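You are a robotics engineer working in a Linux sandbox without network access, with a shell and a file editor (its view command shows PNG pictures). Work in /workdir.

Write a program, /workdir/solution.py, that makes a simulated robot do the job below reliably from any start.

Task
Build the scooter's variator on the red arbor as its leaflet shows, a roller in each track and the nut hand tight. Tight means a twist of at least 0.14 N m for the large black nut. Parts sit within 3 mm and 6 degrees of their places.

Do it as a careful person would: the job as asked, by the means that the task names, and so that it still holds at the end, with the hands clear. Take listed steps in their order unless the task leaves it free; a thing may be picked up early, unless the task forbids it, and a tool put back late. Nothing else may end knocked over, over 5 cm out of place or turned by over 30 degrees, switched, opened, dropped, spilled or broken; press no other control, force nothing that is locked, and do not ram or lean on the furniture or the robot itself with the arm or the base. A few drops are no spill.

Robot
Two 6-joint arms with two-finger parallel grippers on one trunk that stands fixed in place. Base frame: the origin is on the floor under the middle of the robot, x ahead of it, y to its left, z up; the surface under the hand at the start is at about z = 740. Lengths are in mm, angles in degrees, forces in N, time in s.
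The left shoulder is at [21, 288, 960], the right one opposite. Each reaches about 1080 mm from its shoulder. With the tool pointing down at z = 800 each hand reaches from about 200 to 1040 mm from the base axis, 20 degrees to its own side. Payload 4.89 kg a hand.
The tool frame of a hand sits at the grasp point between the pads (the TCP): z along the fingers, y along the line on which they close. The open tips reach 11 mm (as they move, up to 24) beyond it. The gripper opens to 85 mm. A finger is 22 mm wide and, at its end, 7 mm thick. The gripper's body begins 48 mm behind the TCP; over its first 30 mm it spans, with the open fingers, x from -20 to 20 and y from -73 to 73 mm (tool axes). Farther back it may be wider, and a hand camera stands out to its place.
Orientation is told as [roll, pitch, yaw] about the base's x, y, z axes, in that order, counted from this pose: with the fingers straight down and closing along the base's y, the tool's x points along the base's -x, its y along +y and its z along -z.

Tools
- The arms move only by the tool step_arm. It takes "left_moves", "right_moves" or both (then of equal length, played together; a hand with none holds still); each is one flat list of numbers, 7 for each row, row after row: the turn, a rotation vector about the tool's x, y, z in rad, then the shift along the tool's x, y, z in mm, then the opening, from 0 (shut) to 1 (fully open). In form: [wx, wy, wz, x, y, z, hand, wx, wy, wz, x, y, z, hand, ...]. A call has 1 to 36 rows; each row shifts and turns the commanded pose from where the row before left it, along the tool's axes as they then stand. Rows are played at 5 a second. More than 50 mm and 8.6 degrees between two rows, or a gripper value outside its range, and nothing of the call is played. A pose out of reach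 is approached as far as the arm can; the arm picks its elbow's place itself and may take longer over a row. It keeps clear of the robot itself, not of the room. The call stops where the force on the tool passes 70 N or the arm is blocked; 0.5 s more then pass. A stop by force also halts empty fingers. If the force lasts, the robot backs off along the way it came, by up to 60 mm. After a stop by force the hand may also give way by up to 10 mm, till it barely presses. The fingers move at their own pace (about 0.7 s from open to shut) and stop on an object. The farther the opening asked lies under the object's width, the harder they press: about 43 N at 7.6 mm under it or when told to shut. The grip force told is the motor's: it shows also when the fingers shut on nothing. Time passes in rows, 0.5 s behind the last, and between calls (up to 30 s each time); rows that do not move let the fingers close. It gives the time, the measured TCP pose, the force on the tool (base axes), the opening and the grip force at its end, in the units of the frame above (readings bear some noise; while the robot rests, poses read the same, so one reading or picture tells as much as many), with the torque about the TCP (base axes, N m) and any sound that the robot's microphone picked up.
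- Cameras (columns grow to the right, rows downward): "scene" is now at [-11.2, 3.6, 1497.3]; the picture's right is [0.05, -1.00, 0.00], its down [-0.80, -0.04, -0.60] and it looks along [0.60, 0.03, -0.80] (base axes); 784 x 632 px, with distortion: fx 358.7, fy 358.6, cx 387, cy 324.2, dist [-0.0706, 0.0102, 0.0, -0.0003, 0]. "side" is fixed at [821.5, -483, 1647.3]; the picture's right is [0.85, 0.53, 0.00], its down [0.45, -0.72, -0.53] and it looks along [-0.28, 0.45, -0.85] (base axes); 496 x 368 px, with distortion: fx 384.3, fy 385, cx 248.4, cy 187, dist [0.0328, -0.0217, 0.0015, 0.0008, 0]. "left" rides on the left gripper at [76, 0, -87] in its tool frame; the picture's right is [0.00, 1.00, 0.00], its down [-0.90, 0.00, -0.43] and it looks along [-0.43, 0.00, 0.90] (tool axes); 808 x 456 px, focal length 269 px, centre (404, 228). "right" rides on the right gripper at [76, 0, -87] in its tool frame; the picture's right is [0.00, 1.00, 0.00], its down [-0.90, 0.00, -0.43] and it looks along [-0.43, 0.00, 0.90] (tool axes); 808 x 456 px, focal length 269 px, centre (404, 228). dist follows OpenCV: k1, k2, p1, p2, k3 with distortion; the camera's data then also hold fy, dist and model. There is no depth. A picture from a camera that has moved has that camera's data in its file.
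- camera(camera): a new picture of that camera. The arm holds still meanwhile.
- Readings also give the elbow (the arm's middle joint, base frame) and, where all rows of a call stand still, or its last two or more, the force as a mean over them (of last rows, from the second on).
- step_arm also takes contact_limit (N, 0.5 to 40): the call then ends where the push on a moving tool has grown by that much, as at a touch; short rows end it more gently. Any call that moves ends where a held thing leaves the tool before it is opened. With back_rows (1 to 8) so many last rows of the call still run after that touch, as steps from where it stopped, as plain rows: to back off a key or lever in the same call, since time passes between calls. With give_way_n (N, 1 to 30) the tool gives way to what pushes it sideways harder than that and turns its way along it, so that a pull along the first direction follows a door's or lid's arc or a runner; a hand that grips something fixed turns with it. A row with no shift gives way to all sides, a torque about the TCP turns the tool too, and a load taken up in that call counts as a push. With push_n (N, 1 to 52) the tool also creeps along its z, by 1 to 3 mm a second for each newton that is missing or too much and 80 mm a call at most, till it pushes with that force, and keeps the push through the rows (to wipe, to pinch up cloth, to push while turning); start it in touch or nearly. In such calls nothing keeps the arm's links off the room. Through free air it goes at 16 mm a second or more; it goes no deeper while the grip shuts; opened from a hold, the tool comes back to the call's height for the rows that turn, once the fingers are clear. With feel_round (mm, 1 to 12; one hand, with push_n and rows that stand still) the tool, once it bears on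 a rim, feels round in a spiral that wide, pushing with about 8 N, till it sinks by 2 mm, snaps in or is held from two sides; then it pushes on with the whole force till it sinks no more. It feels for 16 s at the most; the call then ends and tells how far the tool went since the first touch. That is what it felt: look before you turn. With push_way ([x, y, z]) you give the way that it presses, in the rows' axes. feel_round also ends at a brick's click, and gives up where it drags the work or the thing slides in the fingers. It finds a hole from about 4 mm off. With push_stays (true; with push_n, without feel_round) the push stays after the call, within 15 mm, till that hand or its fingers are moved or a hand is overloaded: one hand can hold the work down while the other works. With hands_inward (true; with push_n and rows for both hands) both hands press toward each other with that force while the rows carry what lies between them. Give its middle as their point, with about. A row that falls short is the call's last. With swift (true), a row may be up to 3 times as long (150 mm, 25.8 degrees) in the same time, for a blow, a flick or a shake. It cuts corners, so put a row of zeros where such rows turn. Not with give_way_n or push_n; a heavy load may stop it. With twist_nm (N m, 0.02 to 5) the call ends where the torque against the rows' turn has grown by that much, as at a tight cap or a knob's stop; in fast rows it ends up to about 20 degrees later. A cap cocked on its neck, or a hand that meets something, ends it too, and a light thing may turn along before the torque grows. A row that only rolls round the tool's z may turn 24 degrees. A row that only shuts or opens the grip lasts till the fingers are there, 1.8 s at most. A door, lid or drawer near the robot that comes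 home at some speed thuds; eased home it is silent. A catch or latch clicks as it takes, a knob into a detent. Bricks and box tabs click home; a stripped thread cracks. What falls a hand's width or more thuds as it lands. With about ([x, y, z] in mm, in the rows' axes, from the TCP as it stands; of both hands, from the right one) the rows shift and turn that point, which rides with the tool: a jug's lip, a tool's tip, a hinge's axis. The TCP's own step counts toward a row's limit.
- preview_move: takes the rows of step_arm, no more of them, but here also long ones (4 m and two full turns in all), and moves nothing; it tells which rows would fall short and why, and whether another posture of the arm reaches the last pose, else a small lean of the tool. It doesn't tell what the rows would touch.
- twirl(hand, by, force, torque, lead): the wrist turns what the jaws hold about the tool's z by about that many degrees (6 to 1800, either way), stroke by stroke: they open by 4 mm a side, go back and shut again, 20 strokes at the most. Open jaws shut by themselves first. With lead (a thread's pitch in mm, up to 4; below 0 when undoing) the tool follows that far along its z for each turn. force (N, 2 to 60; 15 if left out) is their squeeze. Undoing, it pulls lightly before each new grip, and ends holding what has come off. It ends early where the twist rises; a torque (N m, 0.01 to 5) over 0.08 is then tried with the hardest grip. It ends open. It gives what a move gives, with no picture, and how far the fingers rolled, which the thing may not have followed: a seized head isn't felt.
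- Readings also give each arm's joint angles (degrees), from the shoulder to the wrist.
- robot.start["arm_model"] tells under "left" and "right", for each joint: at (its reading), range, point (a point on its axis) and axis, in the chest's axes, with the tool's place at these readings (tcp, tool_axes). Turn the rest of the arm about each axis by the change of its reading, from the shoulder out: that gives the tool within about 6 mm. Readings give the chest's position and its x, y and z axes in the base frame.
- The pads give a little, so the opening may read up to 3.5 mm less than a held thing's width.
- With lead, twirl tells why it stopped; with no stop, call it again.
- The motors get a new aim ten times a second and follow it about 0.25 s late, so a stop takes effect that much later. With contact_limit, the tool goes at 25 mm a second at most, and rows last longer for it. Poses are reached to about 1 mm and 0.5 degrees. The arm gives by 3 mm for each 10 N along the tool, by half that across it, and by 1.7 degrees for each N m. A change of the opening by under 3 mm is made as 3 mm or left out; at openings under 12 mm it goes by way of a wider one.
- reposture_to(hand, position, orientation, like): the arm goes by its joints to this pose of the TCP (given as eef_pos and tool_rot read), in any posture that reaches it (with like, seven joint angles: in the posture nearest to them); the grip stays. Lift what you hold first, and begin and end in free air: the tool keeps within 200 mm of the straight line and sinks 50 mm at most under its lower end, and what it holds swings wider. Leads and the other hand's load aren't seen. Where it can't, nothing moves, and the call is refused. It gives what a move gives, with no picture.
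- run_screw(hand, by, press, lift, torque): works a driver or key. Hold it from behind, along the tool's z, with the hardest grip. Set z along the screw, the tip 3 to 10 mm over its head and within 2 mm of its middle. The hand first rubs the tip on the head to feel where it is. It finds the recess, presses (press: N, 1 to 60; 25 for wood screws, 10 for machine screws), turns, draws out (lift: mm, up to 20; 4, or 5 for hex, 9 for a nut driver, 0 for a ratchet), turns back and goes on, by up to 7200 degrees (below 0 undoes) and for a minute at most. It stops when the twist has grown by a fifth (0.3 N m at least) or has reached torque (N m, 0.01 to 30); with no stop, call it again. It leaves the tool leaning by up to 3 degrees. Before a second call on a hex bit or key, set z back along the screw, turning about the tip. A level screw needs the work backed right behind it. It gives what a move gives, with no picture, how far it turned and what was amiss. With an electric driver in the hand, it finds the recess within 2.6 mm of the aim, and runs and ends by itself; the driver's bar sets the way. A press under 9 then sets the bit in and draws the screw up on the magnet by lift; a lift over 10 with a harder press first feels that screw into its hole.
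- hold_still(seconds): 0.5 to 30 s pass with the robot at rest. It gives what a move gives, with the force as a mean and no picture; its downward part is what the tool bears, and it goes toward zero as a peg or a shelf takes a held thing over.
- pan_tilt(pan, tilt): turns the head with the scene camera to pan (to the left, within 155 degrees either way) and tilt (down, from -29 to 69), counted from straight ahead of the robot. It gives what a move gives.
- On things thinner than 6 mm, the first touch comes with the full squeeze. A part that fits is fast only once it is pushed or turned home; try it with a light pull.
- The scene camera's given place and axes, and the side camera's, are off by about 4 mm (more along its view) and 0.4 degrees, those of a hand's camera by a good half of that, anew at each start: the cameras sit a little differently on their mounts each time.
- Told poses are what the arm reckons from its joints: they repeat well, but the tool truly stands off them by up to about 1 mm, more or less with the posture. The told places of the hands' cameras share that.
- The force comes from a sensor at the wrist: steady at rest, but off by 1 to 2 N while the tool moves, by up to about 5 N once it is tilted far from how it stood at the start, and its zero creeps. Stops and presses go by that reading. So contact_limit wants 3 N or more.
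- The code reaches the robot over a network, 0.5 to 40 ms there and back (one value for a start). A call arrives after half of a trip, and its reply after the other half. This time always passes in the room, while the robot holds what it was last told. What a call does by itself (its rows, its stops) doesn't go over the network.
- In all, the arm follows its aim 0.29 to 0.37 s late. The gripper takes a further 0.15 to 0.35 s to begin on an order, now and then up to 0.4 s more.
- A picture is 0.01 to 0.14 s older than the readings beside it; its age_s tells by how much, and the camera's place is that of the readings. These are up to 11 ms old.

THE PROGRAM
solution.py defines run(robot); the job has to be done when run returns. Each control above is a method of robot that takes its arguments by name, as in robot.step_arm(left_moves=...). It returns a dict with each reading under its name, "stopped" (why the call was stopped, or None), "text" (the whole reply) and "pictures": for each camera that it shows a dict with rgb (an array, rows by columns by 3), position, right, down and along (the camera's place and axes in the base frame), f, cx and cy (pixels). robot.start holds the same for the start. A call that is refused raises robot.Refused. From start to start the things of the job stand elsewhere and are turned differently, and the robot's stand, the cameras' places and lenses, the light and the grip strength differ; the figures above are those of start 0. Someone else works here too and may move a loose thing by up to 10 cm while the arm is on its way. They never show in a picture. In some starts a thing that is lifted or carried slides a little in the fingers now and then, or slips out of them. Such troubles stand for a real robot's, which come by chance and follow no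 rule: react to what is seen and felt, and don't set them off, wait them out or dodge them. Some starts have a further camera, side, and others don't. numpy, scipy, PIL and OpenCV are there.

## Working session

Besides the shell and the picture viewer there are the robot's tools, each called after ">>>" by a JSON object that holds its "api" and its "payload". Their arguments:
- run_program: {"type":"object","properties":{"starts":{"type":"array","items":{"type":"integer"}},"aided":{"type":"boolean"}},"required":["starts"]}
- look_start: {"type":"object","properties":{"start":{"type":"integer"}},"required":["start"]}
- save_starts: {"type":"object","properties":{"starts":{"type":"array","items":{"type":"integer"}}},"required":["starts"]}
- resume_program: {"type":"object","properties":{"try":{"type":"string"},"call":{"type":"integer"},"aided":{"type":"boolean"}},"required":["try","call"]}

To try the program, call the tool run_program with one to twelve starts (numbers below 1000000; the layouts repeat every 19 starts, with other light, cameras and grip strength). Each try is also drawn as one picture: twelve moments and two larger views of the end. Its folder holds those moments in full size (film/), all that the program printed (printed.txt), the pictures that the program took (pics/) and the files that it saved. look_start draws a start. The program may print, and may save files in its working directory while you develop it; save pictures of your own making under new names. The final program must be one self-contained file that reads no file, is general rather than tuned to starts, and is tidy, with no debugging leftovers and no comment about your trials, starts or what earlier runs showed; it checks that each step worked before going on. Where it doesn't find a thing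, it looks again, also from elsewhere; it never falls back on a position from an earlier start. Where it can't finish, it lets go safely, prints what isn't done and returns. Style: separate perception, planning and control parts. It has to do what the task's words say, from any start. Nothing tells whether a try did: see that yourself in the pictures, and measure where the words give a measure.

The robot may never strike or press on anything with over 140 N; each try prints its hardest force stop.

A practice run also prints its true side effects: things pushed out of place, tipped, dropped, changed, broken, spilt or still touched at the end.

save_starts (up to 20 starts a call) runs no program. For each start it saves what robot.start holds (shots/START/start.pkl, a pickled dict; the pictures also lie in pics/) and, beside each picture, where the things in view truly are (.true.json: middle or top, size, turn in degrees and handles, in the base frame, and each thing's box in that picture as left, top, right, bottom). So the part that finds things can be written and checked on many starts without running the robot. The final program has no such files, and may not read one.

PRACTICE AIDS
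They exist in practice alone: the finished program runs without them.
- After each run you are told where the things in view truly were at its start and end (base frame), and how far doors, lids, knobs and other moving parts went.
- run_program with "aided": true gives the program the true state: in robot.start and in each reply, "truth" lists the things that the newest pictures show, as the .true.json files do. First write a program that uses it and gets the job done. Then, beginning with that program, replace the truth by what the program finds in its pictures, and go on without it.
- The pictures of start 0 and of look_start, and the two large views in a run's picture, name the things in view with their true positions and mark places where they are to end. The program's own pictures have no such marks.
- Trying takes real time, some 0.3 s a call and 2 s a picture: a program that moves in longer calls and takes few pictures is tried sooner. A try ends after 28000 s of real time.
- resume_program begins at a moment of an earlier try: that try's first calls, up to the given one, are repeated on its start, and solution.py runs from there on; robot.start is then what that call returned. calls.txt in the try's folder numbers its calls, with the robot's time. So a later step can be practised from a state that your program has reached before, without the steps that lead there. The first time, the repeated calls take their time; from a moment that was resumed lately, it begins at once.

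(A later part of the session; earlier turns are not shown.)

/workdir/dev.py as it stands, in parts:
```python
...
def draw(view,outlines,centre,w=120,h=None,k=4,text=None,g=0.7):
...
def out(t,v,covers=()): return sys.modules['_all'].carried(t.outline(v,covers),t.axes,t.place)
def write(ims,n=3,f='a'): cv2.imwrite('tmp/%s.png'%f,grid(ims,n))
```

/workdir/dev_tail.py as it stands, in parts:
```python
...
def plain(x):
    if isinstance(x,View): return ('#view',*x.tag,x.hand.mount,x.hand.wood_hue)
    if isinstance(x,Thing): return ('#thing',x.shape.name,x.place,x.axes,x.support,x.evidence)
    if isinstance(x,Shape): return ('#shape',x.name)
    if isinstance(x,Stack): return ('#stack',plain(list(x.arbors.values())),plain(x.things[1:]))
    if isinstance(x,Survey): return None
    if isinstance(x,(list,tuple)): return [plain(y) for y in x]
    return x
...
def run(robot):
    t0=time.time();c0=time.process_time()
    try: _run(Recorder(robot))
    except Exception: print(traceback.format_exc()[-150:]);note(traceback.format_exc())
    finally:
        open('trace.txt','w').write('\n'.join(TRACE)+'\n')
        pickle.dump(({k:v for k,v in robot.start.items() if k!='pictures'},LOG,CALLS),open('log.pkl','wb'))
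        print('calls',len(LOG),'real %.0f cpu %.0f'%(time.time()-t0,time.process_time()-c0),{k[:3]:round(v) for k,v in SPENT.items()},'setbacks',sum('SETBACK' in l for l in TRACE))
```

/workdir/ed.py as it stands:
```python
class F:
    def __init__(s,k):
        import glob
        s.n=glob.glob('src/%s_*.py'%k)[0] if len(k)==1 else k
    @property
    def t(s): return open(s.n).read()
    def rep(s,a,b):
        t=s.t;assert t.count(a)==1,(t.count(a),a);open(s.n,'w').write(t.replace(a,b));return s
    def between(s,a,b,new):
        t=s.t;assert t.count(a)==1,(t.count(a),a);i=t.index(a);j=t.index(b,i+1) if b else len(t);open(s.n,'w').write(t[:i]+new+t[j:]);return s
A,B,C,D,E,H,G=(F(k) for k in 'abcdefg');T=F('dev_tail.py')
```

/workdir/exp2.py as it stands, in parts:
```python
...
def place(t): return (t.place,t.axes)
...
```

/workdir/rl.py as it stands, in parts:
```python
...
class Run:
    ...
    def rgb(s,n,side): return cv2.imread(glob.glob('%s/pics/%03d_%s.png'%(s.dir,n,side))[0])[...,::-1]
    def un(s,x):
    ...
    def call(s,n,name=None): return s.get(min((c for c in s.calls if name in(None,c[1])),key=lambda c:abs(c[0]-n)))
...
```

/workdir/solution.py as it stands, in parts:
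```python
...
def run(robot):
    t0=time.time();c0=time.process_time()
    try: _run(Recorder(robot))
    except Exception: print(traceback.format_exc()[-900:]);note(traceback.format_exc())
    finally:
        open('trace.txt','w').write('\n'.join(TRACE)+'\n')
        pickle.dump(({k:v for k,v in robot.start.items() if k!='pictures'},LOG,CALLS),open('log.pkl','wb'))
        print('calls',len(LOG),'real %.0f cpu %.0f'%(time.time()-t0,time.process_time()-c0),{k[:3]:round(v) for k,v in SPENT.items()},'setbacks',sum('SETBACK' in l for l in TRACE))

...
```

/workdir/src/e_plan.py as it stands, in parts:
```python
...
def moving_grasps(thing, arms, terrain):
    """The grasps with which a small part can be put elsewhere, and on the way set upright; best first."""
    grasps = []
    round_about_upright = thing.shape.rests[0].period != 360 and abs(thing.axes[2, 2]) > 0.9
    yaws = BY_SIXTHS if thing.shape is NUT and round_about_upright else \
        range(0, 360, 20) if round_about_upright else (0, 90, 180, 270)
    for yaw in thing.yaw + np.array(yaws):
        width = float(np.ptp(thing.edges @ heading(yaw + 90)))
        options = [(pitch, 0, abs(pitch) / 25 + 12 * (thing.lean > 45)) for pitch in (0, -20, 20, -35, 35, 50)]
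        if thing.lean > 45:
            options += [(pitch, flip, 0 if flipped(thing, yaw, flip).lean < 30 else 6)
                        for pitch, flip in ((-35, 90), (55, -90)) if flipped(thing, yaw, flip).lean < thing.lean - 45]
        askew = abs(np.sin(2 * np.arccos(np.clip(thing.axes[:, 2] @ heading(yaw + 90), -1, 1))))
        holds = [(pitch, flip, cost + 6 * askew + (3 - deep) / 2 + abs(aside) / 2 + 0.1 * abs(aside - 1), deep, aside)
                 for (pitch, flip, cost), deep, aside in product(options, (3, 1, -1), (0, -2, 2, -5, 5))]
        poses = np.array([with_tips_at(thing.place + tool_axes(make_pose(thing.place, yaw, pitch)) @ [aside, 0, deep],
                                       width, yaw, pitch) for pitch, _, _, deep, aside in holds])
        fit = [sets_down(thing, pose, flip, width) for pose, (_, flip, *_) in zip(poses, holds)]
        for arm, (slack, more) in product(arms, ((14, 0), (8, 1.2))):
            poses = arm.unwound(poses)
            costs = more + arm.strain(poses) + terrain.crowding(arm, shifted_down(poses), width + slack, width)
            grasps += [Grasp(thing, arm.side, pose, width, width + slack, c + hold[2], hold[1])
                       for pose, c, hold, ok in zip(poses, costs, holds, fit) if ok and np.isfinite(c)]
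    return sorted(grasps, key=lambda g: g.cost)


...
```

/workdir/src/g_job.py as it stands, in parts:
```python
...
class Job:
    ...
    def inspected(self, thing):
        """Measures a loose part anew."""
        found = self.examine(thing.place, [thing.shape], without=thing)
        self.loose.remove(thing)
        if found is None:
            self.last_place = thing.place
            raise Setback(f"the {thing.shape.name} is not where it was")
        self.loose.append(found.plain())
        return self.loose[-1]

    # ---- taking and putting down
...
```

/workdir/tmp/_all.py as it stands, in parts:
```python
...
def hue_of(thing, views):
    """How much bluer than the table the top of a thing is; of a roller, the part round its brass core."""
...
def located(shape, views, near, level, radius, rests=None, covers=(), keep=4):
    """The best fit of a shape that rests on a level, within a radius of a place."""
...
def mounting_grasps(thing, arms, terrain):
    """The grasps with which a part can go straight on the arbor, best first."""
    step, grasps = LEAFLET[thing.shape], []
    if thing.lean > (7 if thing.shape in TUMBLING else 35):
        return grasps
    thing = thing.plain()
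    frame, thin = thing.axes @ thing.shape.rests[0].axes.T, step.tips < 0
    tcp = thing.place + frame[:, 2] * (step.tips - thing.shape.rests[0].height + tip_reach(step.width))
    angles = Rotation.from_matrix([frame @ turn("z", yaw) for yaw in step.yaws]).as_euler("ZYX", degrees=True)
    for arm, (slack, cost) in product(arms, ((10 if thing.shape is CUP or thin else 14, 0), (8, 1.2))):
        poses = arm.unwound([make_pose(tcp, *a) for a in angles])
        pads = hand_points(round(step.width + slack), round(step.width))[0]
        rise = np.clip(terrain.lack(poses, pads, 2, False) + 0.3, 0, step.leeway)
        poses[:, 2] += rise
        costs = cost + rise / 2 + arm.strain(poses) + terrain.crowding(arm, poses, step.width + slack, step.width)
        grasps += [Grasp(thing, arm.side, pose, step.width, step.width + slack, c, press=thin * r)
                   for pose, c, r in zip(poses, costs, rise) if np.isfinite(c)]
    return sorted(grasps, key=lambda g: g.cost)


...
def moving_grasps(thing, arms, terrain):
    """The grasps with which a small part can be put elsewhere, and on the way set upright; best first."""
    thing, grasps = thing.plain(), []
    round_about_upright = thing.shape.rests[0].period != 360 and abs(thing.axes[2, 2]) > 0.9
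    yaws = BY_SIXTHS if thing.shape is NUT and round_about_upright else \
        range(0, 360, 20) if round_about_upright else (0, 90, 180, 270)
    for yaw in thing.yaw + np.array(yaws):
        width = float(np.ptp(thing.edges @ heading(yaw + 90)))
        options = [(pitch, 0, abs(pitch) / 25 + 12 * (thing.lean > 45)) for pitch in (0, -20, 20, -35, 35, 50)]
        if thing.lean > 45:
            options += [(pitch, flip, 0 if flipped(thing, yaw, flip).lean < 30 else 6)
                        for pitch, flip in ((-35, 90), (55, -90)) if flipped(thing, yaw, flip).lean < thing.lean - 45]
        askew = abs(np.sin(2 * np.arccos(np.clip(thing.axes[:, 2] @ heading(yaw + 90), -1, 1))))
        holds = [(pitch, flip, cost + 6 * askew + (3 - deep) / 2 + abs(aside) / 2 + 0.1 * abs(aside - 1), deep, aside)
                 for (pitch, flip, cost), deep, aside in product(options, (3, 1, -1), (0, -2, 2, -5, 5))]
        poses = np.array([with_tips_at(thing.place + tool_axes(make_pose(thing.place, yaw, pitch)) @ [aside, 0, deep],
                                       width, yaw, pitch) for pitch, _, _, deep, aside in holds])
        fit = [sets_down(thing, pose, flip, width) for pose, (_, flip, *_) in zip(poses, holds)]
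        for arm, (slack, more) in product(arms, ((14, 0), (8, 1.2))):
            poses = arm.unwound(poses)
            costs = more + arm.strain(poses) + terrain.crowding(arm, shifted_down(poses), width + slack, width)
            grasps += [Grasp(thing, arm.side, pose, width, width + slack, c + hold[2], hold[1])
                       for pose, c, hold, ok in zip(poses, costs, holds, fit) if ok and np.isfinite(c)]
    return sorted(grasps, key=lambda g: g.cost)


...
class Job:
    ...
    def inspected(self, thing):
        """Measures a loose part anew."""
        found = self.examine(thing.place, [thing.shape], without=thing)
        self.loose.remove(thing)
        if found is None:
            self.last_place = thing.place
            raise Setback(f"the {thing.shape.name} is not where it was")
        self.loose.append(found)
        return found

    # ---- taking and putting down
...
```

>>> {"api": "run_program", "payload": {"starts": [13,0,1,2,3,4], "aided": true}}

```text
start 13: the program ran to its end; ended at 306 s after 203 calls; force stops 0; side effects: va shim is still touched; picture: runs/021_start13/film.png
truly, at the start (base frame, mm): vaned pulley face middle [571.0, 137.0, 757.0], turned -179.0 degrees; ribbed roller cup middle [549.0, 324.0, 760.0], turned -120.0 degrees; notched ramp plate middle [753.0, -2.0, 746.0], turned -173.0 degrees; starter gear middle [712.0, 212.0, 745.0], turned -75.0 degrees; wide copper shim middle [764.0, -189.0, 760.0], turned -86.0 degrees; steel drive sleeve middle [533.0, -93.0, 751.0], turned -86.0 degrees; gold washer middle [771.0, -292.0, 760.0], turned -86.0 degrees; blue roller weight middle [587.0, -206.0, 759.0], turned 4.0 degrees; blue roller weight middle [592.0, -276.0, 759.0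], turned 4.0 degrees; blue roller weight middle [597.0, -346.0, 759.0], turned 4.0 degrees; blue roller weight middle [637.0, -203.0, 759.0], turned 4.0 degrees; blue roller weight middle [642.0, -272.0, 759.0], turned 4.0 degrees; blue roller weight middle [647.0, -342.0, 759.0], turned 4.0 degrees; cream slide piece middle [603.0, -230.0, 759.0], turned 4.0 degrees; cream slide piece middle [864.0, -313.0, 749.0], turned 111.0 degrees; cream slide piece middle [529.0, -380.0, 749.0], turned 156.0 degrees
truly, at the end (base frame, mm): vaned pulley face middle [571.0, 137.0, 757.0], turned -179.0 degrees; ribbed roller cup middle [549.0, 324.0, 760.0], turned -120.0 degrees; notched ramp plate middle [753.0, -2.0, 746.0], turned -173.0 degrees; starter gear middle [712.0, 212.0, 745.0], turned -75.0 degrees; wide copper shim middle [764.0, -188.0, 760.0], turned -86.0 degrees; steel drive sleeve middle [533.0, -93.0, 751.0], turned -86.0 degrees; gold washer middle [771.0, -292.0, 760.0], turned -86.0 degrees; blue roller weight middle [587.0, -206.0, 759.0], turned 4.0 degrees; blue roller weight middle [592.0, -276.0, 759.0], turned 4.0 degrees; blue roller weight middle [597.0, -346.0, 759.0], turned 4.0 degrees; blue roller weight middle [637.0, -203.0, 759.0], turned 4.0 degrees; blue roller weight middle [642.0, -272.0, 759.0], turned 4.0 degrees; blue roller weight middle [647.0, -342.0, 759.0], turned 4.0 degrees; cream slide piece middle [603.0, -230.0, 759.0], turned 4.0 degrees; cream slide piece middle [864.0, -313.0, 749.0], turned 111.0 degrees; cream slide piece middle [529.0, -380.0, 749.0], turned 156.0 degrees
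Traceback (most recent call last):
  File "solution.py", line 1924, in run
    try: _run(Recorder(robot))
         ~~~~^^^^^^^^^^^^^^^^^
  File "solution.py", line 1841, in run
    job.build()
    ~~~~~~~~~^^
  File "solution.py", line 1948, in build
    self.take(shape); thing=self.put_down()
    ~~~~~~~~~^^^^^^^
  File "solution.py", line 1716, in take
    return self.pick(grasp)
           ~~~~~~~~~^^^^^^^
  File "solution.py", line 1882, in g
    r=f(*a,**k)
  File "solution.py", line 1647, in pick
    self.loose.remove(thing)
    ~~~~~~~~~~~~~~~~~^^^^^^^
ValueError: list.remove(x): x not in list

calls 203 real 358 cpu 46 {'ste': 272, 'cam': 39} setbacks 0

start 0: the program ran to its end; ended at 234 s after 166 calls; force stops 0; side effects: va slide is still touched; picture: runs/021_start0/film.png
truly, at the start (base frame, mm): vaned pulley face middle [429.0, 74.0, 757.0], turned -81.0 degrees; ribbed roller cup middle [426.0, 348.0, 760.0], turned 135.0 degrees; notched ramp plate middle [696.0, 192.0, 746.0], turned 163.0 degrees; starter gear middle [843.0, 303.0, 745.0], turned 98.0 degrees; wide copper shim middle [719.0, -186.0, 760.0], turned -94.0 degrees; steel drive sleeve middle [719.0, -81.0, 755.0], turned 23.0 degrees; gold washer middle [711.0, -289.0, 760.0], turned -94.0 degrees; blue roller weight middle [542.0, -177.0, 759.0], turned -4.0 degrees; blue roller weight middle [536.0, -247.0, 759.0], turned -4.0 degrees; blue roller weight middle [531.0, -317.0, 759.0], turned -4.0 degrees; blue roller weight middle [592.0, -181.0, 759.0], turned -4.0 degrees; blue roller weight middle [586.0, -251.0, 759.0], turned -4.0 degrees; blue roller weight middle [581.0, -321.0, 759.0], turned -4.0 degrees; cream slide piece middle [584.0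, 117.0, 749.0], turned 85.0 degrees; cream slide piece middle [671.0, -226.0, 759.0], turned -50.0 degrees; cream slide piece middle [699.0, 6.0, 749.0], turned 27.0 degrees
truly, at the end (base frame, mm): vaned pulley face middle [429.0, 74.0, 757.0], turned -81.0 degrees; ribbed roller cup middle [426.0, 348.0, 760.0], turned 135.0 degrees; notched ramp plate middle [696.0, 192.0, 746.0], turned 163.0 degrees; starter gear middle [843.0, 303.0, 745.0], turned 98.0 degrees; wide copper shim middle [719.0, -186.0, 760.0], turned -94.0 degrees; steel drive sleeve middle [719.0, -81.0, 755.0], turned 23.0 degrees; gold washer middle [711.0, -289.0, 760.0], turned -94.0 degrees; blue roller weight middle [542.0, -177.0, 759.0], turned -4.0 degrees; blue roller weight middle [536.0, -247.0, 759.0], turned -4.0 degrees; blue roller weight middle [531.0, -317.0, 759.0], turned -4.0 degrees; blue roller weight middle [592.0, -181.0, 759.0], turned -4.0 degrees; blue roller weight middle [586.0, -251.0, 759.0], turned -4.0 degrees; blue roller weight middle [581.0, -321.0, 759.0], turned -4.0 degrees; cream slide piece middle [584.0, 117.0, 749.0], turned 85.0 degrees; cream slide piece middle [671.0, -226.0, 759.0], turned -50.0 degrees; cream slide piece middle [700.0, 5.0, 749.0], turned 29.0 degrees
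        ~~~~^^^^^^^^^^^^^^^^^
  File "solution.py", line 1841, in run
    job.build()
    ~~~~~~~~~^^
  File "solution.py", line 1944, in build
    if c[:2]!=[571,137]: return _build(self)
                                ~~~~~~^^^^^^
  File "solution.py", line 1822, in build
    self.do_step(shape)
    ~~~~~~~~~~~~^^^^^^^
  File "solution.py", line 1882, in g
    r=f(*a,**k)
  File "solution.py", line 1806, in do_step
    self.clear_arbor()
    ~~~~~~~~~~~~~~~~^^
  File "solution.py", line 1696, in clear_arbor
    self.move_aside(self.inspected(near[-1]))
    ~~~~~~~~~~~~~~~^^^^^^^^^^^^^^^^^^^^^^^^^^
  File "solution.py", line 1685, in move_aside
    self.pick(grasps[0])
    ~~~~~~~~~^^^^^^^^^^^
  File "solution.py", line 1882, in g
    r=f(*a,**k)
  File "solution.py", line 1647, in pick
    self.loose.remove(thing)
    ~~~~~~~~~~~~~~~~~^^^^^^^
ValueError: list.remove(x): x not in list

calls 166 real 280 cpu 34 {'ste': 203, 'cam': 32} setbacks 0

start 1: the program ran to its end; ended at 245 s after 167 calls; force stops 0; side effects: va boss is still touched; picture: runs/021_start1/film.png
truly, at the start (base frame, mm): vaned pulley face middle [519.0, 95.0, 757.0], turned 141.0 degrees; ribbed roller cup middle [579.0, 277.0, 760.0], turned 85.0 degrees; notched ramp plate middle [736.0, 134.0, 746.0], turned 85.0 degrees; starter gear middle [790.0, 310.0, 745.0], turned 46.0 degrees; wide copper shim middle [753.0, -231.0, 760.0], turned -90.0 degrees; steel drive sleeve middle [726.0, -125.0, 755.0], turned -52.0 degrees; gold washer middle [754.0, -334.0, 760.0], turned -90.0 degrees; blue roller weight middle [575.0, -238.0, 759.0], turned 0.0 degrees; blue roller weight middle [576.0, -308.0, 759.0], turned 0.0 degrees; blue roller weight middle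 [576.0, -378.0, 759.0], turned 0.0 degrees; blue roller weight middle [625.0, -237.0, 759.0], turned 0.0 degrees; blue roller weight middle [626.0, -307.0, 759.0], turned 0.0 degrees; blue roller weight middle [626.0, -377.0, 759.0], turned 0.0 degrees; cream slide piece middle [773.0, -39.0, 749.0], turned -3.0 degrees; cream slide piece middle [843.0, -331.0, 749.0], turned 145.0 degrees; cream slide piece middle [400.0, -243.0, 749.0], turned -91.0 degrees
truly, at the end (base frame, mm): vaned pulley face middle [519.0, 95.0, 757.0], turned 141.0 degrees; ribbed roller cup middle [579.0, 277.0, 760.0], turned 85.0 degrees; notched ramp plate middle [736.0, 134.0, 746.0], turned 85.0 degrees; starter gear middle [790.0, 310.0, 745.0], turned 46.0 degrees; wide copper shim middle [753.0, -231.0, 760.0], turned -90.0 degrees; steel drive sleeve middle [726.0, -125.0, 755.0], turned -52.0 degrees; gold washer middle [754.0, -334.0, 760.0], turned -90.0 degrees; blue roller weight middle [575.0, -238.0, 759.0], turned 0.0 degrees; blue roller weight middle [576.0, -308.0, 759.0], turned 0.0 degrees; blue roller weight middle [576.0, -378.0, 759.0], turned 0.0 degrees; blue roller weight middle [625.0, -237.0, 759.0], turned 0.0 degrees; blue roller weight middle [626.0, -307.0, 759.0], turned 0.0 degrees; blue roller weight middle [626.0, -377.0, 759.0], turned 0.0 degrees; cream slide piece middle [773.0, -39.0, 749.0], turned -3.0 degrees; cream slide piece middle [843.0, -331.0, 749.0], turned 145.0 degrees; cream slide piece middle [400.0, -243.0, 749.0], turned -91.0 degrees
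.py", line 1924, in run
    try: _run(Recorder(robot))
         ~~~~^^^^^^^^^^^^^^^^^
  File "solution.py", line 1841, in run
    job.build()
    ~~~~~~~~~^^
  File "solution.py", line 1935, in build
    _build(self)
    ~~~~~~^^^^^^
  File "solution.py", line 1822, in build
    self.do_step(shape)
    ~~~~~~~~~~~~^^^^^^^
  File "solution.py", line 1882, in g
    r=f(*a,**k)
  File "solution.py", line 1806, in do_step
    self.clear_arbor()
    ~~~~~~~~~~~~~~~~^^
  File "solution.py", line 1696, in clear_arbor
    self.move_aside(self.inspected(near[-1]))
    ~~~~~~~~~~~~~~~^^^^^^^^^^^^^^^^^^^^^^^^^^
  File "solution.py", line 1685, in move_aside
    self.pick(grasps[0])
    ~~~~~~~~~^^^^^^^^^^^
  File "solution.py", line 1882, in g
    r=f(*a,**k)
  File "solution.py", line 1647, in pick
    self.loose.remove(thing)
    ~~~~~~~~~~~~~~~~~^^^^^^^
ValueError: list.remove(x): x not in list

calls 167 real 290 cpu 33 {'ste': 211, 'cam': 33} setbacks 0

start 2: the program ran to its end; ended at 308 s after 208 calls; force stops 0; side effects: va fan is still touched; picture: runs/021_start2/film.png
truly, at the start (base frame, mm): vaned pulley face middle [573.0, 158.0, 757.0], turned 119.0 degrees; ribbed roller cup middle [522.0, 398.0, 760.0], turned 88.0 degrees; notched ramp plate middle [755.0, 126.0, 746.0], turned 3.0 degrees; starter gear middle [696.0, 293.0, 745.0], turned -3.0 degrees; wide copper shim middle [733.0, -165.0, 760.0], turned -92.0 degrees; steel drive sleeve middle [845.0, -287.0, 755.0], turned 44.0 degrees; gold washer middle [729.0, -268.0, 760.0], turned -92.0 degrees; blue roller weight middle [555.0, -162.0, 759.0], turned -2.0 degrees; blue roller weight middle [552.0, -232.0, 759.0], turned -2.0 degrees; blue roller weight middle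 [549.0, -302.0, 759.0], turned -2.0 degrees; blue roller weight middle [605.0, -164.0, 759.0], turned -2.0 degrees; blue roller weight middle [602.0, -234.0, 759.0], turned -2.0 degrees; blue roller weight middle [599.0, -304.0, 759.0], turned -2.0 degrees; cream slide piece middle [398.0, -102.0, 749.0], turned 160.0 degrees; cream slide piece middle [520.0, -67.0, 749.0], turned 117.0 degrees; cream slide piece middle [621.0, -339.0, 759.0], turned -75.0 degrees
truly, at the end (base frame, mm): vaned pulley face middle [573.0, 158.0, 757.0], turned 119.0 degrees; ribbed roller cup middle [522.0, 398.0, 760.0], turned 88.0 degrees; notched ramp plate middle [755.0, 126.0, 746.0], turned 3.0 degrees; starter gear middle [696.0, 293.0, 745.0], turned -3.0 degrees; wide copper shim middle [733.0, -165.0, 760.0], turned -92.0 degrees; steel drive sleeve middle [845.0, -287.0, 755.0], turned 44.0 degrees; gold washer middle [729.0, -268.0, 760.0], turned -92.0 degrees; blue roller weight middle [555.0, -162.0, 759.0], turned -2.0 degrees; blue roller weight middle [552.0, -232.0, 759.0], turned -2.0 degrees; blue roller weight middle [549.0, -302.0, 759.0], turned -2.0 degrees; blue roller weight middle [605.0, -164.0, 759.0], turned -2.0 degrees; blue roller weight middle [602.0, -234.0, 759.0], turned -2.0 degrees; blue roller weight middle [599.0, -304.0, 759.0], turned -2.0 degrees; cream slide piece middle [398.0, -102.0, 749.0], turned 160.0 degrees; cream slide piece middle [520.0, -67.0, 749.0], turned 117.0 degrees; cream slide piece middle [621.0, -339.0, 759.0], turned -75.0 degrees
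Traceback (most recent call last):
  File "solution.py", line 1924, in run
    try: _run(Recorder(robot))
         ~~~~^^^^^^^^^^^^^^^^^
  File "solution.py", line 1841, in run
    job.build()
    ~~~~~~~~~^^
  File "solution.py", line 1944, in build
    if c[:2]!=[571,137]: return _build(self)
                                ~~~~~~^^^^^^
  File "solution.py", line 1822, in build
    self.do_step(shape)
    ~~~~~~~~~~~~^^^^^^^
  File "solution.py", line 1882, in g
    r=f(*a,**k)
  File "solution.py", line 1807, in do_step
    self.take(shape)
    ~~~~~~~~~^^^^^^^
  File "solution.py", line 1716, in take
    return self.pick(grasp)
           ~~~~~~~~~^^^^^^^
  File "solution.py", line 1882, in g
    r=f(*a,**k)
  File "solution.py", line 1647, in pick
    self.loose.remove(thing)
    ~~~~~~~~~~~~~~~~~^^^^^^^
ValueError: list.remove(x): x not in list

calls 208 real 369 cpu 47 {'ste': 268, 'cam': 40} setbacks 2

start 3: the program ran to its end; ended at 243 s after 166 calls; force stops 0; side effects: va fan is still touched; picture: runs/021_start3/film.png
truly, at the start (base frame, mm): vaned pulley face middle [453.0, 45.0, 757.0], turned -160.0 degrees; ribbed roller cup middle [391.0, 201.0, 760.0], turned -57.0 degrees; notched ramp plate middle [746.0, -79.0, 746.0], turned -86.0 degrees; starter gear middle [671.0, 382.0, 745.0], turned 24.0 degrees; wide copper shim middle [757.0, -200.0, 760.0], turned -81.0 degrees; steel drive sleeve middle [819.0, -407.0, 751.0], turned 4.0 degrees; gold washer middle [773.0, -302.0, 760.0], turned -81.0 degrees; blue roller weight middle [582.0, -233.0, 759.0], turned 9.0 degrees; blue roller weight middle [593.0, -302.0, 759.0], turned 9.0 degrees; blue roller weight middle [604.0, -371.0, 759.0], turned 9.0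 degrees; blue roller weight middle [632.0, -225.0, 759.0], turned 9.0 degrees; blue roller weight middle [643.0, -294.0, 759.0], turned 9.0 degrees; blue roller weight middle [654.0, -363.0, 759.0], turned 9.0 degrees; cream slide piece middle [770.0, -367.0, 759.0], turned 116.0 degrees; cream slide piece middle [459.0, -318.0, 749.0], turned -38.0 degrees; cream slide piece middle [469.0, -193.0, 749.0], turned -78.0 degrees
truly, at the end (base frame, mm): vaned pulley face middle [453.0, 46.0, 757.0], turned -168.0 degrees; ribbed roller cup middle [391.0, 201.0, 760.0], turned -57.0 degrees; notched ramp plate middle [746.0, -79.0, 746.0], turned -86.0 degrees; starter gear middle [671.0, 382.0, 745.0], turned 24.0 degrees; wide copper shim middle [757.0, -200.0, 760.0], turned -81.0 degrees; steel drive sleeve middle [819.0, -407.0, 751.0], turned 4.0 degrees; gold washer middle [773.0, -302.0, 760.0], turned -81.0 degrees; blue roller weight middle [582.0, -233.0, 759.0], turned 9.0 degrees; blue roller weight middle [593.0, -302.0, 759.0], turned 9.0 degrees; blue roller weight middle [604.0, -371.0, 759.0], turned 9.0 degrees; blue roller weight middle [632.0, -225.0, 759.0], turned 9.0 degrees; blue roller weight middle [643.0, -294.0, 759.0], turned 9.0 degrees; blue roller weight middle [654.0, -363.0, 759.0], turned 9.0 degrees; cream slide piece middle [770.0, -367.0, 759.0], turned 116.0 degrees; cream slide piece middle [459.0, -318.0, 749.0], turned -38.0 degrees; cream slide piece middle [469.0, -193.0, 749.0], turned -78.0 degrees
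Traceback (most recent call last):
  File "solution.py", line 1924, in run
    try: _run(Recorder(robot))
         ~~~~^^^^^^^^^^^^^^^^^
  File "solution.py", line 1841, in run
    job.build()
    ~~~~~~~~~^^
  File "solution.py", line 1944, in build
    if c[:2]!=[571,137]: return _build(self)
                                ~~~~~~^^^^^^
  File "solution.py", line 1822, in build
    self.do_step(shape)
    ~~~~~~~~~~~~^^^^^^^
  File "solution.py", line 1882, in g
    r=f(*a,**k)
  File "solution.py", line 1807, in do_step
    self.take(shape)
    ~~~~~~~~~^^^^^^^
  File "solution.py", line 1716, in take
    return self.pick(grasp)
           ~~~~~~~~~^^^^^^^
  File "solution.py", line 1882, in g
    r=f(*a,**k)
  File "solution.py", line 1647, in pick
    self.loose.remove(thing)
    ~~~~~~~~~~~~~~~~~^^^^^^^
ValueError: list.remove(x): x not in list

calls 166 real 294 cpu 37 {'ste': 210, 'cam': 34} setbacks 0

start 4: the program ran to its end; ended at 236 s after 165 calls; force stops 0; side effects: va slide is still touched; picture: runs/021_start4/film.png
truly, at the start (base frame, mm): vaned pulley face middle [458.0, 178.0, 757.0], turned 57.0 degrees; ribbed roller cup middle [682.0, 406.0, 760.0], turned -175.0 degrees; notched ramp plate middle [678.0, 153.0, 746.0], turned -102.0 degrees; starter gear middle [736.0, 280.0, 745.0], turned 28.0 degrees; wide copper shim middle [710.0, -166.0, 760.0], turned -86.0 degrees; steel drive sleeve middle [480.0, 66.0, 755.0], turned 10.0 degrees; gold washer middle [717.0, -269.0, 760.0], turned -86.0 degrees; blue roller weight middle [533.0, -184.0, 759.0], turned 4.0 degrees; blue roller weight middle [538.0, -254.0, 759.0], turned 4.0 degrees; blue roller weight middle [543.0, -324.0, 759.0], turned 4.0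 degrees; blue roller weight middle [583.0, -180.0, 759.0], turned 4.0 degrees; blue roller weight middle [588.0, -250.0, 759.0], turned 4.0 degrees; blue roller weight middle [593.0, -320.0, 759.0], turned 4.0 degrees; cream slide piece middle [715.0, 4.0, 749.0], turned 139.0 degrees; cream slide piece middle [672.0, -279.0, 759.0], turned 144.0 degrees; cream slide piece middle [861.0, -247.0, 749.0], turned 71.0 degrees
truly, at the end (base frame, mm): vaned pulley face middle [458.0, 178.0, 757.0], turned 57.0 degrees; ribbed roller cup middle [682.0, 406.0, 760.0], turned -175.0 degrees; notched ramp plate middle [678.0, 153.0, 746.0], turned -102.0 degrees; starter gear middle [736.0, 280.0, 745.0], turned 28.0 degrees; wide copper shim middle [710.0, -166.0, 760.0], turned -86.0 degrees; steel drive sleeve middle [480.0, 66.0, 755.0], turned 10.0 degrees; gold washer middle [717.0, -269.0, 760.0], turned -86.0 degrees; blue roller weight middle [533.0, -184.0, 759.0], turned 4.0 degrees; blue roller weight middle [538.0, -254.0, 759.0], turned 4.0 degrees; blue roller weight middle [543.0, -324.0, 759.0], turned 4.0 degrees; blue roller weight middle [583.0, -180.0, 759.0], turned 4.0 degrees; blue roller weight middle [588.0, -250.0, 759.0], turned 4.0 degrees; blue roller weight middle [593.0, -320.0, 759.0], turned 4.0 degrees; cream slide piece middle [715.0, 5.0, 749.0], turned 139.0 degrees; cream slide piece middle [672.0, -279.0, 759.0], turned 144.0 degrees; cream slide piece middle [861.0, -247.0, 749.0], turned 71.0 degrees
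        ~~~~^^^^^^^^^^^^^^^^^
  File "solution.py", line 1841, in run
    job.build()
    ~~~~~~~~~^^
  File "solution.py", line 1944, in build
    if c[:2]!=[571,137]: return _build(self)
                                ~~~~~~^^^^^^
  File "solution.py", line 1822, in build
    self.do_step(shape)
    ~~~~~~~~~~~~^^^^^^^
  File "solution.py", line 1882, in g
    r=f(*a,**k)
  File "solution.py", line 1806, in do_step
    self.clear_arbor()
    ~~~~~~~~~~~~~~~~^^
  File "solution.py", line 1696, in clear_arbor
    self.move_aside(self.inspected(near[-1]))
    ~~~~~~~~~~~~~~~^^^^^^^^^^^^^^^^^^^^^^^^^^
  File "solution.py", line 1685, in move_aside
    self.pick(grasps[0])
    ~~~~~~~~~^^^^^^^^^^^
  File "solution.py", line 1882, in g
    r=f(*a,**k)
  File "solution.py", line 1647, in pick
    self.loose.remove(thing)
    ~~~~~~~~~~~~~~~~~^^^^^^^
ValueError: list.remove(x): x not in list

calls 165 real 272 cpu 35 {'ste': 206, 'cam': 31} setbacks 0
```

```bash
cd /workdir && grep -A3 Mem tmp/mon.txt | cut -c1-130 | sed -n 6,22p; python - <<'E'
from ed import *
E.rep("    thing = thing.plain()\n","")
E.rep("    thing, grasps = thing.plain(), []\n","    grasps = []\n")
G.rep("""        self.loose.append(found)
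        return found
""","""        self.loose.append(found.plain())
        return self.loose[-1]
""")
T.rep("print(traceback.format_exc()[-900:])","print(traceback.format_exc()[-150:])")
E
grep -B6 -A2 SETBACK runs/021_start2/trace.txt | cut -c1-220; sed -n '3,$p' runs/021_start13/trace.txt | cut -c1-150
```

```text
Mem:            3984         344        3576          13         283        3640
USER       PID %CPU %MEM    VSZ   RSS TTY      STAT START   TIME COMMAND
root         1  0.3  0.3  64824 13012 ?        S<Ll 20:44   0:07 /process_api --firecracker-init --addr 0.0.0.0:2024 --max-ws-buff
--
Mem:            3984         284        3778          13          90        3700
USER       PID %CPU %MEM    VSZ   RSS TTY      STAT START   TIME COMMAND
root         1  0.3  0.3  64824 13012 ?        S<Ll 20:44   0:07 /process_api --firecracker-init --addr 0.0.0.0:2024 --max-ws-buff
--
Mem:            3984         341        3622          13         240        3643
USER       PID %CPU %MEM    VSZ   RSS TTY      STAT START   TIME COMMAND
root         1  0.3  0.3  64824 13012 ?        S<Ll 20:44   0:07 /process_api --firecracker-init --addr 0.0.0.0:2024 --max-ws-buff
--
Mem:            3984        2313        1569          13         321        1671
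USER       PID %CPU %MEM    VSZ   RSS TTY      STAT START   TIME COMMAND
#157   examine [[616.0, -388.0]] -> None 
#165   examine [[554.0, -446.0]] -> None 
#173   examine [[556.0, -382.0]] -> None 
#180   examine [[634.0, 40.0]] -> <nut [632.0, 23.7, 758.5] y90.5 l86.4 s0.53> 
#180 do_step [face]
#186   examine [[632.0, 23.7, 758.5]] -> <nut [631.9, 20.5, 763.8] y86.9 l83.0 s0.51> 
#186 SETBACK there is no way to take the nut
#192   examine [[631.9, 20.5, 763.8]] -> None 
#192 SETBACK the nut is not where it was
#199   examine [[573.3, 160.1, 754.7]] -> <face [572.4, 158.6, 756.2] y-0.3 l0.1 s0.82 ~lley face[-0.6, 0.6, -0.8] y119 t0> 
#199 pick [{l [572.4, 158.6, 790.9, -11.4, -0.1] w30/44 c0.0 f0}]
#66   examine [[765.3, -190.5]] -> <shim [765.0, -189.2, 759.5] y-1.4 l0.0 s0.68 ~pper shim[1.0, -0.2, -0.5] y-86 t0> 
#72   examine [[772.4, -293.7]] -> <washer [772.1, -292.2, 760.7] y-0.5 l0.0 s0.69 ~ld washer[1.1, -0.2, 0.7] y-86 t0> 
#78   examine [[644.0, -272.0]] -> <roller [642.7, -273.0, 759.2] y3.2 l0.0 s0.68 ~er weight[0.7, -1.0, 0.2] y4 t90> 
#85   examine [[588.0, -208.0]] -> <roller [588.1, -206.8, 759.2] y2.8 l0.0 s0.65 ~er weight[1.1, -0.8, 0.2] y4 t90> 
#92   examine [[638.0, -204.0]] -> <roller [637.8, -203.3, 759.4] y3.7 l0.0 s0.70 ~er weight[0.8, -0.3, 0.4] y4 t90> 
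#99   examine [[592.0, -276.0]] -> <roller [592.8, -276.7, 759.3] y2.1 l0.0 s0.68 ~er weight[0.8, -0.7, 0.3] y4 t90> 
#106   examine [[648.0, -344.0]] -> <roller [647.6, -343.2, 759.1] y3.3 l0.0 s0.66 ~er weight[0.6, -1.2, 0.1] y4 t90> 
#113   examine [[598.0, -348.0]] -> <roller [597.2, -346.7, 759.8] y0.6 l0.0 s0.61 ~er weight[0.2, -0.7, 0.8] y4 t90> 
#120   examine [[532.0, -94.0]] -> <sleeve [533.3, -93.2, 751.1] y92.1 l90.0 s0.53 ~ve sleeve[0.3, -0.2, 0.1] y-86 t90> 
#127   examine [[604.0, -230.0]] -> None 
#134   examine [[866.0, -314.0]] -> <piece [864.9, -313.7, 748.9] y110.3 l0.0 s0.59 ~ide piece[0.9, -0.7, -0.1] y111 t0> 
#142   examine [[662.0, -390.0]] -> <nut [660.3, -393.4, 746.4] y42.6 l0.1 s0.66> 
#149   examine [[530.0, -382.0]] -> <piece [529.8, -380.5, 748.4] y155.3 l0.1 s0.61 ~ide piece[0.8, -0.5, -0.6] y156 t0> 
#149   examine [[1076.0, -480.0]] -> None 
#149   examine [[1034.0, -478.0]] -> None 
#157   examine [[606.0, -448.0]] -> None 
#165   examine [[664.0, -446.0]] -> None 
#173   examine [[672.0, -506.0]] -> None 
#181   examine [[746.0, -560.0]] -> None 
#189   examine [[882.0, -568.0]] -> None 
#195   examine [[765.0, -189.2, 759.5]] -> <shim [765.3, -189.5, 759.4] y-1.8 l0.0 s0.67 ~pper shim[1.3, -0.5, -0.6] y-86 t0> 
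#195 pick [{r [765.3, -189.5, 779.4, 10.3, 0.0] w30/40 c0.7 f0}]
#200   feel_down [779.4] -> -0.2 [765.5, -188.9, 779.2, 10.4, 0.1, -0.1] F[-0.3, 0.1, -0.4] w40.3
#201   pinch [29.8] -> True 
#203   in_fingers  -> <shim [765.6, -188.8, 759.4] y110.4 l0.0 s0.58 ~pper shim[1.6, -0.8, -0.6] y-86 t0> w30.9 in tool [-0.2, 0.0, 19.9]
#203 Traceback (most recent call last):
  File "solution.py", line 1924, in run
    try: _run(Recorder(robot))
         ~~~~^^^^^^^^^^^^^^^^^
  File "solution.py", line 1841, in run
    job.build()
    ~~~~~~~~~^^
  File "solution.py", line 1948, in build
    self.take(shape); thing=self.put_down()
    ~~~~~~~~~^^^^^^^
  File "solution.py", line 1716, in take
    return self.pick(grasp)
           ~~~~~~~~~^^^^^^^
  File "solution.py", line 1882, in g
    r=f(*a,**k)
  File "solution.py", line 1647, in pick
    self.loose.remove(thing)
    ~~~~~~~~~~~~~~~~~^^^^^^^
ValueError: list.remove(x): x not in list
```

```bash
cd /workdir && grep -A4 "Mem: *3984 *[123][0-9][0-9][0-9]" tmp/mon.txt | cut -c1-130 | head -14; sed -n '2,$p' runs/021_start2/trace.txt | head -24| cut -c1-130; for s in 0 1 3 4; do grep -c None runs/021_start$s/trace.txt; done; ls runs/021_start2/pics | head -5; cat > t15.py <<'E'
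from rl import *
ims=[]
for run,ns in (('021_start13',[127]),('021_start2',[180,186])):
    R=Run(run)
    for n in ns:
        _,a,k,res=R.call(n,'recognised');shapes,vs,near,levels,covers=a
        print(run,n,[s.name for s in shapes],levels,near)
        for sh in shapes:
            for l in levels:
                t=located(sh,vs,near,l,12,covers=covers);print('  ',sh.name,l,t.place.round(1),'%.2f %.1f lean %.0f hue %.2f'%(t.support,t.evidence,t.lean,hue_of(t,vs)))
        for v in vs: ims.append(draw(v,[out(res,v,covers)] if res else [],[near[0],near[1],758],130,k=3,text='%s %d'%(run,n)))
write(ims,3)
E
python t15.py
```

```text
Mem:            3984        2313        1569          13         321        1671
USER       PID %CPU %MEM    VSZ   RSS TTY      STAT START   TIME COMMAND
--
Mem:            3984        2542        1311          13         352        1441
USER       PID %CPU %MEM    VSZ   RSS TTY      STAT START   TIME COMMAND
--
Mem:            3984        1084        2747          13         375        2900
USER       PID %CPU %MEM    VSZ   RSS TTY      STAT START   TIME COMMAND
#59   find_fixtures  -> None [<arbor [619.6, 19.6, 810.7] y-2.3 l0.0 s0.74> <arbor [619.7, 18.6, 811.9] y-2.3 l0.0 s0.75> <board [
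#66   examine [[732.8, -164.6]] -> <shim [733.5, -164.7, 761.0] y-3.1 l0.0 s0.70 ~pper shim[0.5, 0.3, 1.0] y-92 t0> 
#72   examine [[728.5, -268.0]] -> <washer [728.5, -268.0, 762.2] y-4.8 l0.0 s0.67 ~ld washer[-0.5, 0.0, 2.2] y-92 t0> 
#78   examine [[566.0, -114.0]] -> None 
#85   examine [[608.0, -166.0]] -> <roller [605.8, -164.6, 759.3] y-2.5 l0.0 s0.72 ~er weight[0.8, -0.6, 0.3] y-2 t90> 
#92   examine [[556.0, -164.0]] -> <roller [556.0, -162.2, 759.3] y-1.7 l0.0 s0.68 ~er weight[1.0, -0.2, 0.3] y-2 t90> 
#99   examine [[602.0, -304.0]] -> <roller [599.7, -304.4, 759.3] y-1.6 l0.0 s0.71 ~er weight[0.7, -0.4, 0.3] y-2 t90> 
#106   examine [[604.0, -234.0]] -> <roller [602.7, -234.5, 759.3] y-3.2 l0.0 s0.69 ~er weight[0.7, -0.5, 0.3] y-2 t90> 
#113   examine [[552.0, -232.0]] -> <roller [552.9, -232.3, 759.0] y-2.5 l0.0 s0.72 ~er weight[0.9, -0.3, -0.0] y-2 t90> 
#120   examine [[550.0, -302.0]] -> <roller [549.9, -302.0, 759.1] y-2.1 l0.1 s0.71 ~er weight[0.9, -0.0, 0.1] y-2 t90> 
#127   examine [[520.0, -68.0]] -> <piece [520.1, -67.2, 749.1] y117.2 l0.0 s0.62 ~ide piece[0.1, -0.2, 0.1] y117 t0> 
#134   examine [[400.0, -102.0]] -> <piece [398.3, -102.2, 748.7] y158.6 l0.0 s0.61 ~ide piece[0.3, -0.2, -0.3] y160 t0> 
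#142   examine [[624.0, -338.0]] -> <piece [621.4, -339.5, 758.8] y-74.9 l0.1 s0.58 ~ide piece[0.4, -0.5, -0.2] y-75 t0> 
#149   examine [[850.0, -284.0]] -> <sleeve [845.3, -287.1, 754.9] y1.0 l0.3 s0.70 ~ve sleeve[0.3, -0.1, -0.1] y44 t0> 
#157   examine [[616.0, -388.0]] -> None 
#165   examine [[554.0, -446.0]] -> None 
#173   examine [[556.0, -382.0]] -> None 
#180   examine [[634.0, 40.0]] -> <nut [632.0, 23.7, 758.5] y90.5 l86.4 s0.53> 
#180 do_step [face]
#186   examine [[632.0, 23.7, 758.5]] -> <nut [631.9, 20.5, 763.8] y86.9 l83.0 s0.51> 
#186 SETBACK there is no way to take the nut
#192   examine [[631.9, 20.5, 763.8]] -> None 
#192 SETBACK the nut is not where it was
#199   examine [[573.3, 160.1, 754.7]] -> <face [572.4, 158.6, 756.2] y-0.3 l0.1 s0.82 ~lley face[-0.6, 0.6, -0.8] y119 t0> 
1
1
1
1
000_left.json
000_left.png
000_right.json
000_right.png
000_scene.jsonTraceback (most recent call last):
  File "/workdir/t15.py", line 6, in <module>
    _,a,k,res=R.call(n,'recognised');shapes,vs,near,levels,covers=a
              ~~~~~~^^^^^^^^^^^^^^^^
  File "/workdir/rl.py", line 31, in call
    def call(s,n,name=None): return s.get(min((c for c in s.calls if name in(None,c[1])),key=lambda c:abs(c[0]-n)))
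                                    ~~~~~^^^^^^^^^^^^^^^^^^^^^^^^^^^^^^^^^^^^^^^^^^^^^^^^^^^^^^^^^^^^^^^^^^^^^^^^^^
  File "/workdir/rl.py", line 30, in get
    def get(s,c): return c[1],s.un(c[2]),{k:s.un(v) for k,v in c[3].items()},s.un(c[4])
                              ~~~~^^^^^^
  File "/workdir/rl.py", line 28, in un
    if isinstance(x,list): return [s.un(y) for y in x]
                                   ~~~~^^^
  File "/workdir/rl.py", line 28, in un
    if isinstance(x,list): return [s.un(y) for y in x]
                                   ~~~~^^^
  File "/workdir/rl.py", line 20, in un
    p=dict(s.log[n-1][2]['pictures'][side]);p['rgb']=s.rgb(n,side);s.cache[n]=v=M.View(p,pose,w,mount,hue);v.n=n;v.side=side
                                                     ~~~~~^^^^^^^^
  File "/workdir/rl.py", line 13, in rgb
    def rgb(s,n,side): return cv2.imread(glob.glob('%s/pics/%03d_%s.png'%(s.dir,n,side))[0])[...,::-1]
                                         ~~~~~~~~~~~~~~~~~~~~~~~~~~~~~~~~~~~~~~~~~~~~~~~^^^
IndexError: list index out of range
```

View /workdir/tmp/a.png

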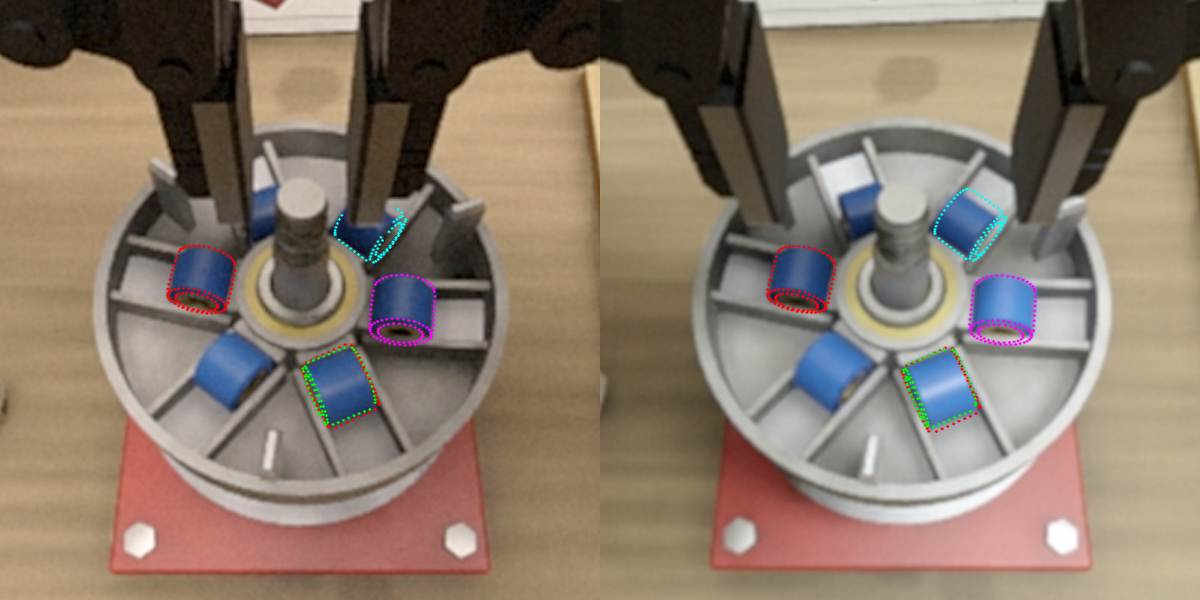

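```bash
cd /workdir && ls runs/021_start2/pics/*.png | xargs -n1 basename | tr '\n' ' '; grep -n camera runs/021_start2/calls.txt | head -4 | cut -c1-100; du -sh runs/021_start2; df -h . | tail -1
```

```text
000_left.png 000_right.png 000_scene.png 000_side.png 006_left.png 009_left.png 013_left.png 016_left.png 020_left.png 023_left.png 029_right.png 033_right.png 036_right.png 040_right.png 043_right.png 047_right.png 051_right.png 055_right.png 058_right.png 063_left.png 067_left.png 071_left.png 076_right.png 080_right.png 083_right.png 087_right.png 090_right.png 094_right.png 099_right.png 102_right.png 107_right.png 110_right.png 115_right.png 118_right.png 123_right.png 126_right.png 131_right.png 134_right.png 139_right.png 142_right.png 147_right.png 150_right.png 155_right.png 158_right.png 163_right.png 167_right.png 172_right.png 175_right.png 180_right.png 184_right.png 189_right.png 193_right.png 198_right.png 202_right.png 207_right.png 210_right.png 213_right.png 217_right.png 220_right.png 223_right.png 228_left.png 231_left.png 235_left.png 241_left.png 5:5 6.3 s camera
8:8 9.1 s camera
11:11 11.6 s camera
14:14 14.4 s camera
36M	runs/021_start2
/dev/vda        252G  2.1G   80G   3% /
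```

```bash
cd /workdir && python - <<'E'
from ed import *
F('rl.py').between("    def rgb(","    def un(","""    def rgb(s,n,side):
        fs=sorted((f for f in glob.glob(s.dir+'/pics/*.png') if '/000_' not in f),key=lambda f:int(f.split('/')[-1].split('_')[0]))
        f=fs[sum(c[0]=='camera' for c in s.log[:n])-1];assert side in f
        return cv2.imread(f)[...,::-1]
""")
E
python t15.py
```

```text
021_start13 127 ['copper shim', 'gold washer', 'slide piece', 'drive sleeve', 'nut'] [750.624755859375] [ 604. -230.]
   copper shim 750.624755859375 [ 610.6 -227.8  751.9] 0.29 -11.4 lean 0 hue -0.08
   gold washer 750.624755859375 [ 603.8 -229.4  752.4] 0.23 -24.2 lean 0 hue 0.03
   slide piece 750.624755859375 [ 603.6 -230.2  758.6] 0.36 10.0 lean 90 hue 0.31
   drive sleeve 750.624755859375 [ 593.6 -231.3  762.5] 0.32 -3.6 lean 90 hue -0.09
   nut 750.624755859375 [ 605.2 -231.1  759.9] 0.29 -8.6 lean 90 hue 0.16
021_start2 180 ['copper shim', 'gold washer', 'slide piece', 'drive sleeve', 'nut'] [749.7156372070312] [634.  40.]
   copper shim 749.7156372070312 [628.6  27.1 750.7] 0.20 -7.8 lean 0 hue 0.01
   gold washer 749.7156372070312 [626.4  29.7 751.2] 0.35 1.1 lean 0 hue 0.18
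   slide piece 749.7156372070312 [624.7  30.6 759.2] 0.00 0.0 lean 90 hue 0.33
   drive sleeve 749.7156372070312 [625.2  28.9 761.4] 0.21 -14.0 lean 90 hue -0.10
   nut 749.7156372070312 [632.8  26.5 759.2] 0.37 2.1 lean 90 hue 0.28
021_start2 186 ['nut'] [775.2156372070312] [632.02319522  23.68585467 758.54217433]
   nut 775.2156372070312 [622.   19.4 784.8] 0.47 16.6 lean 90 hue -0.22
```

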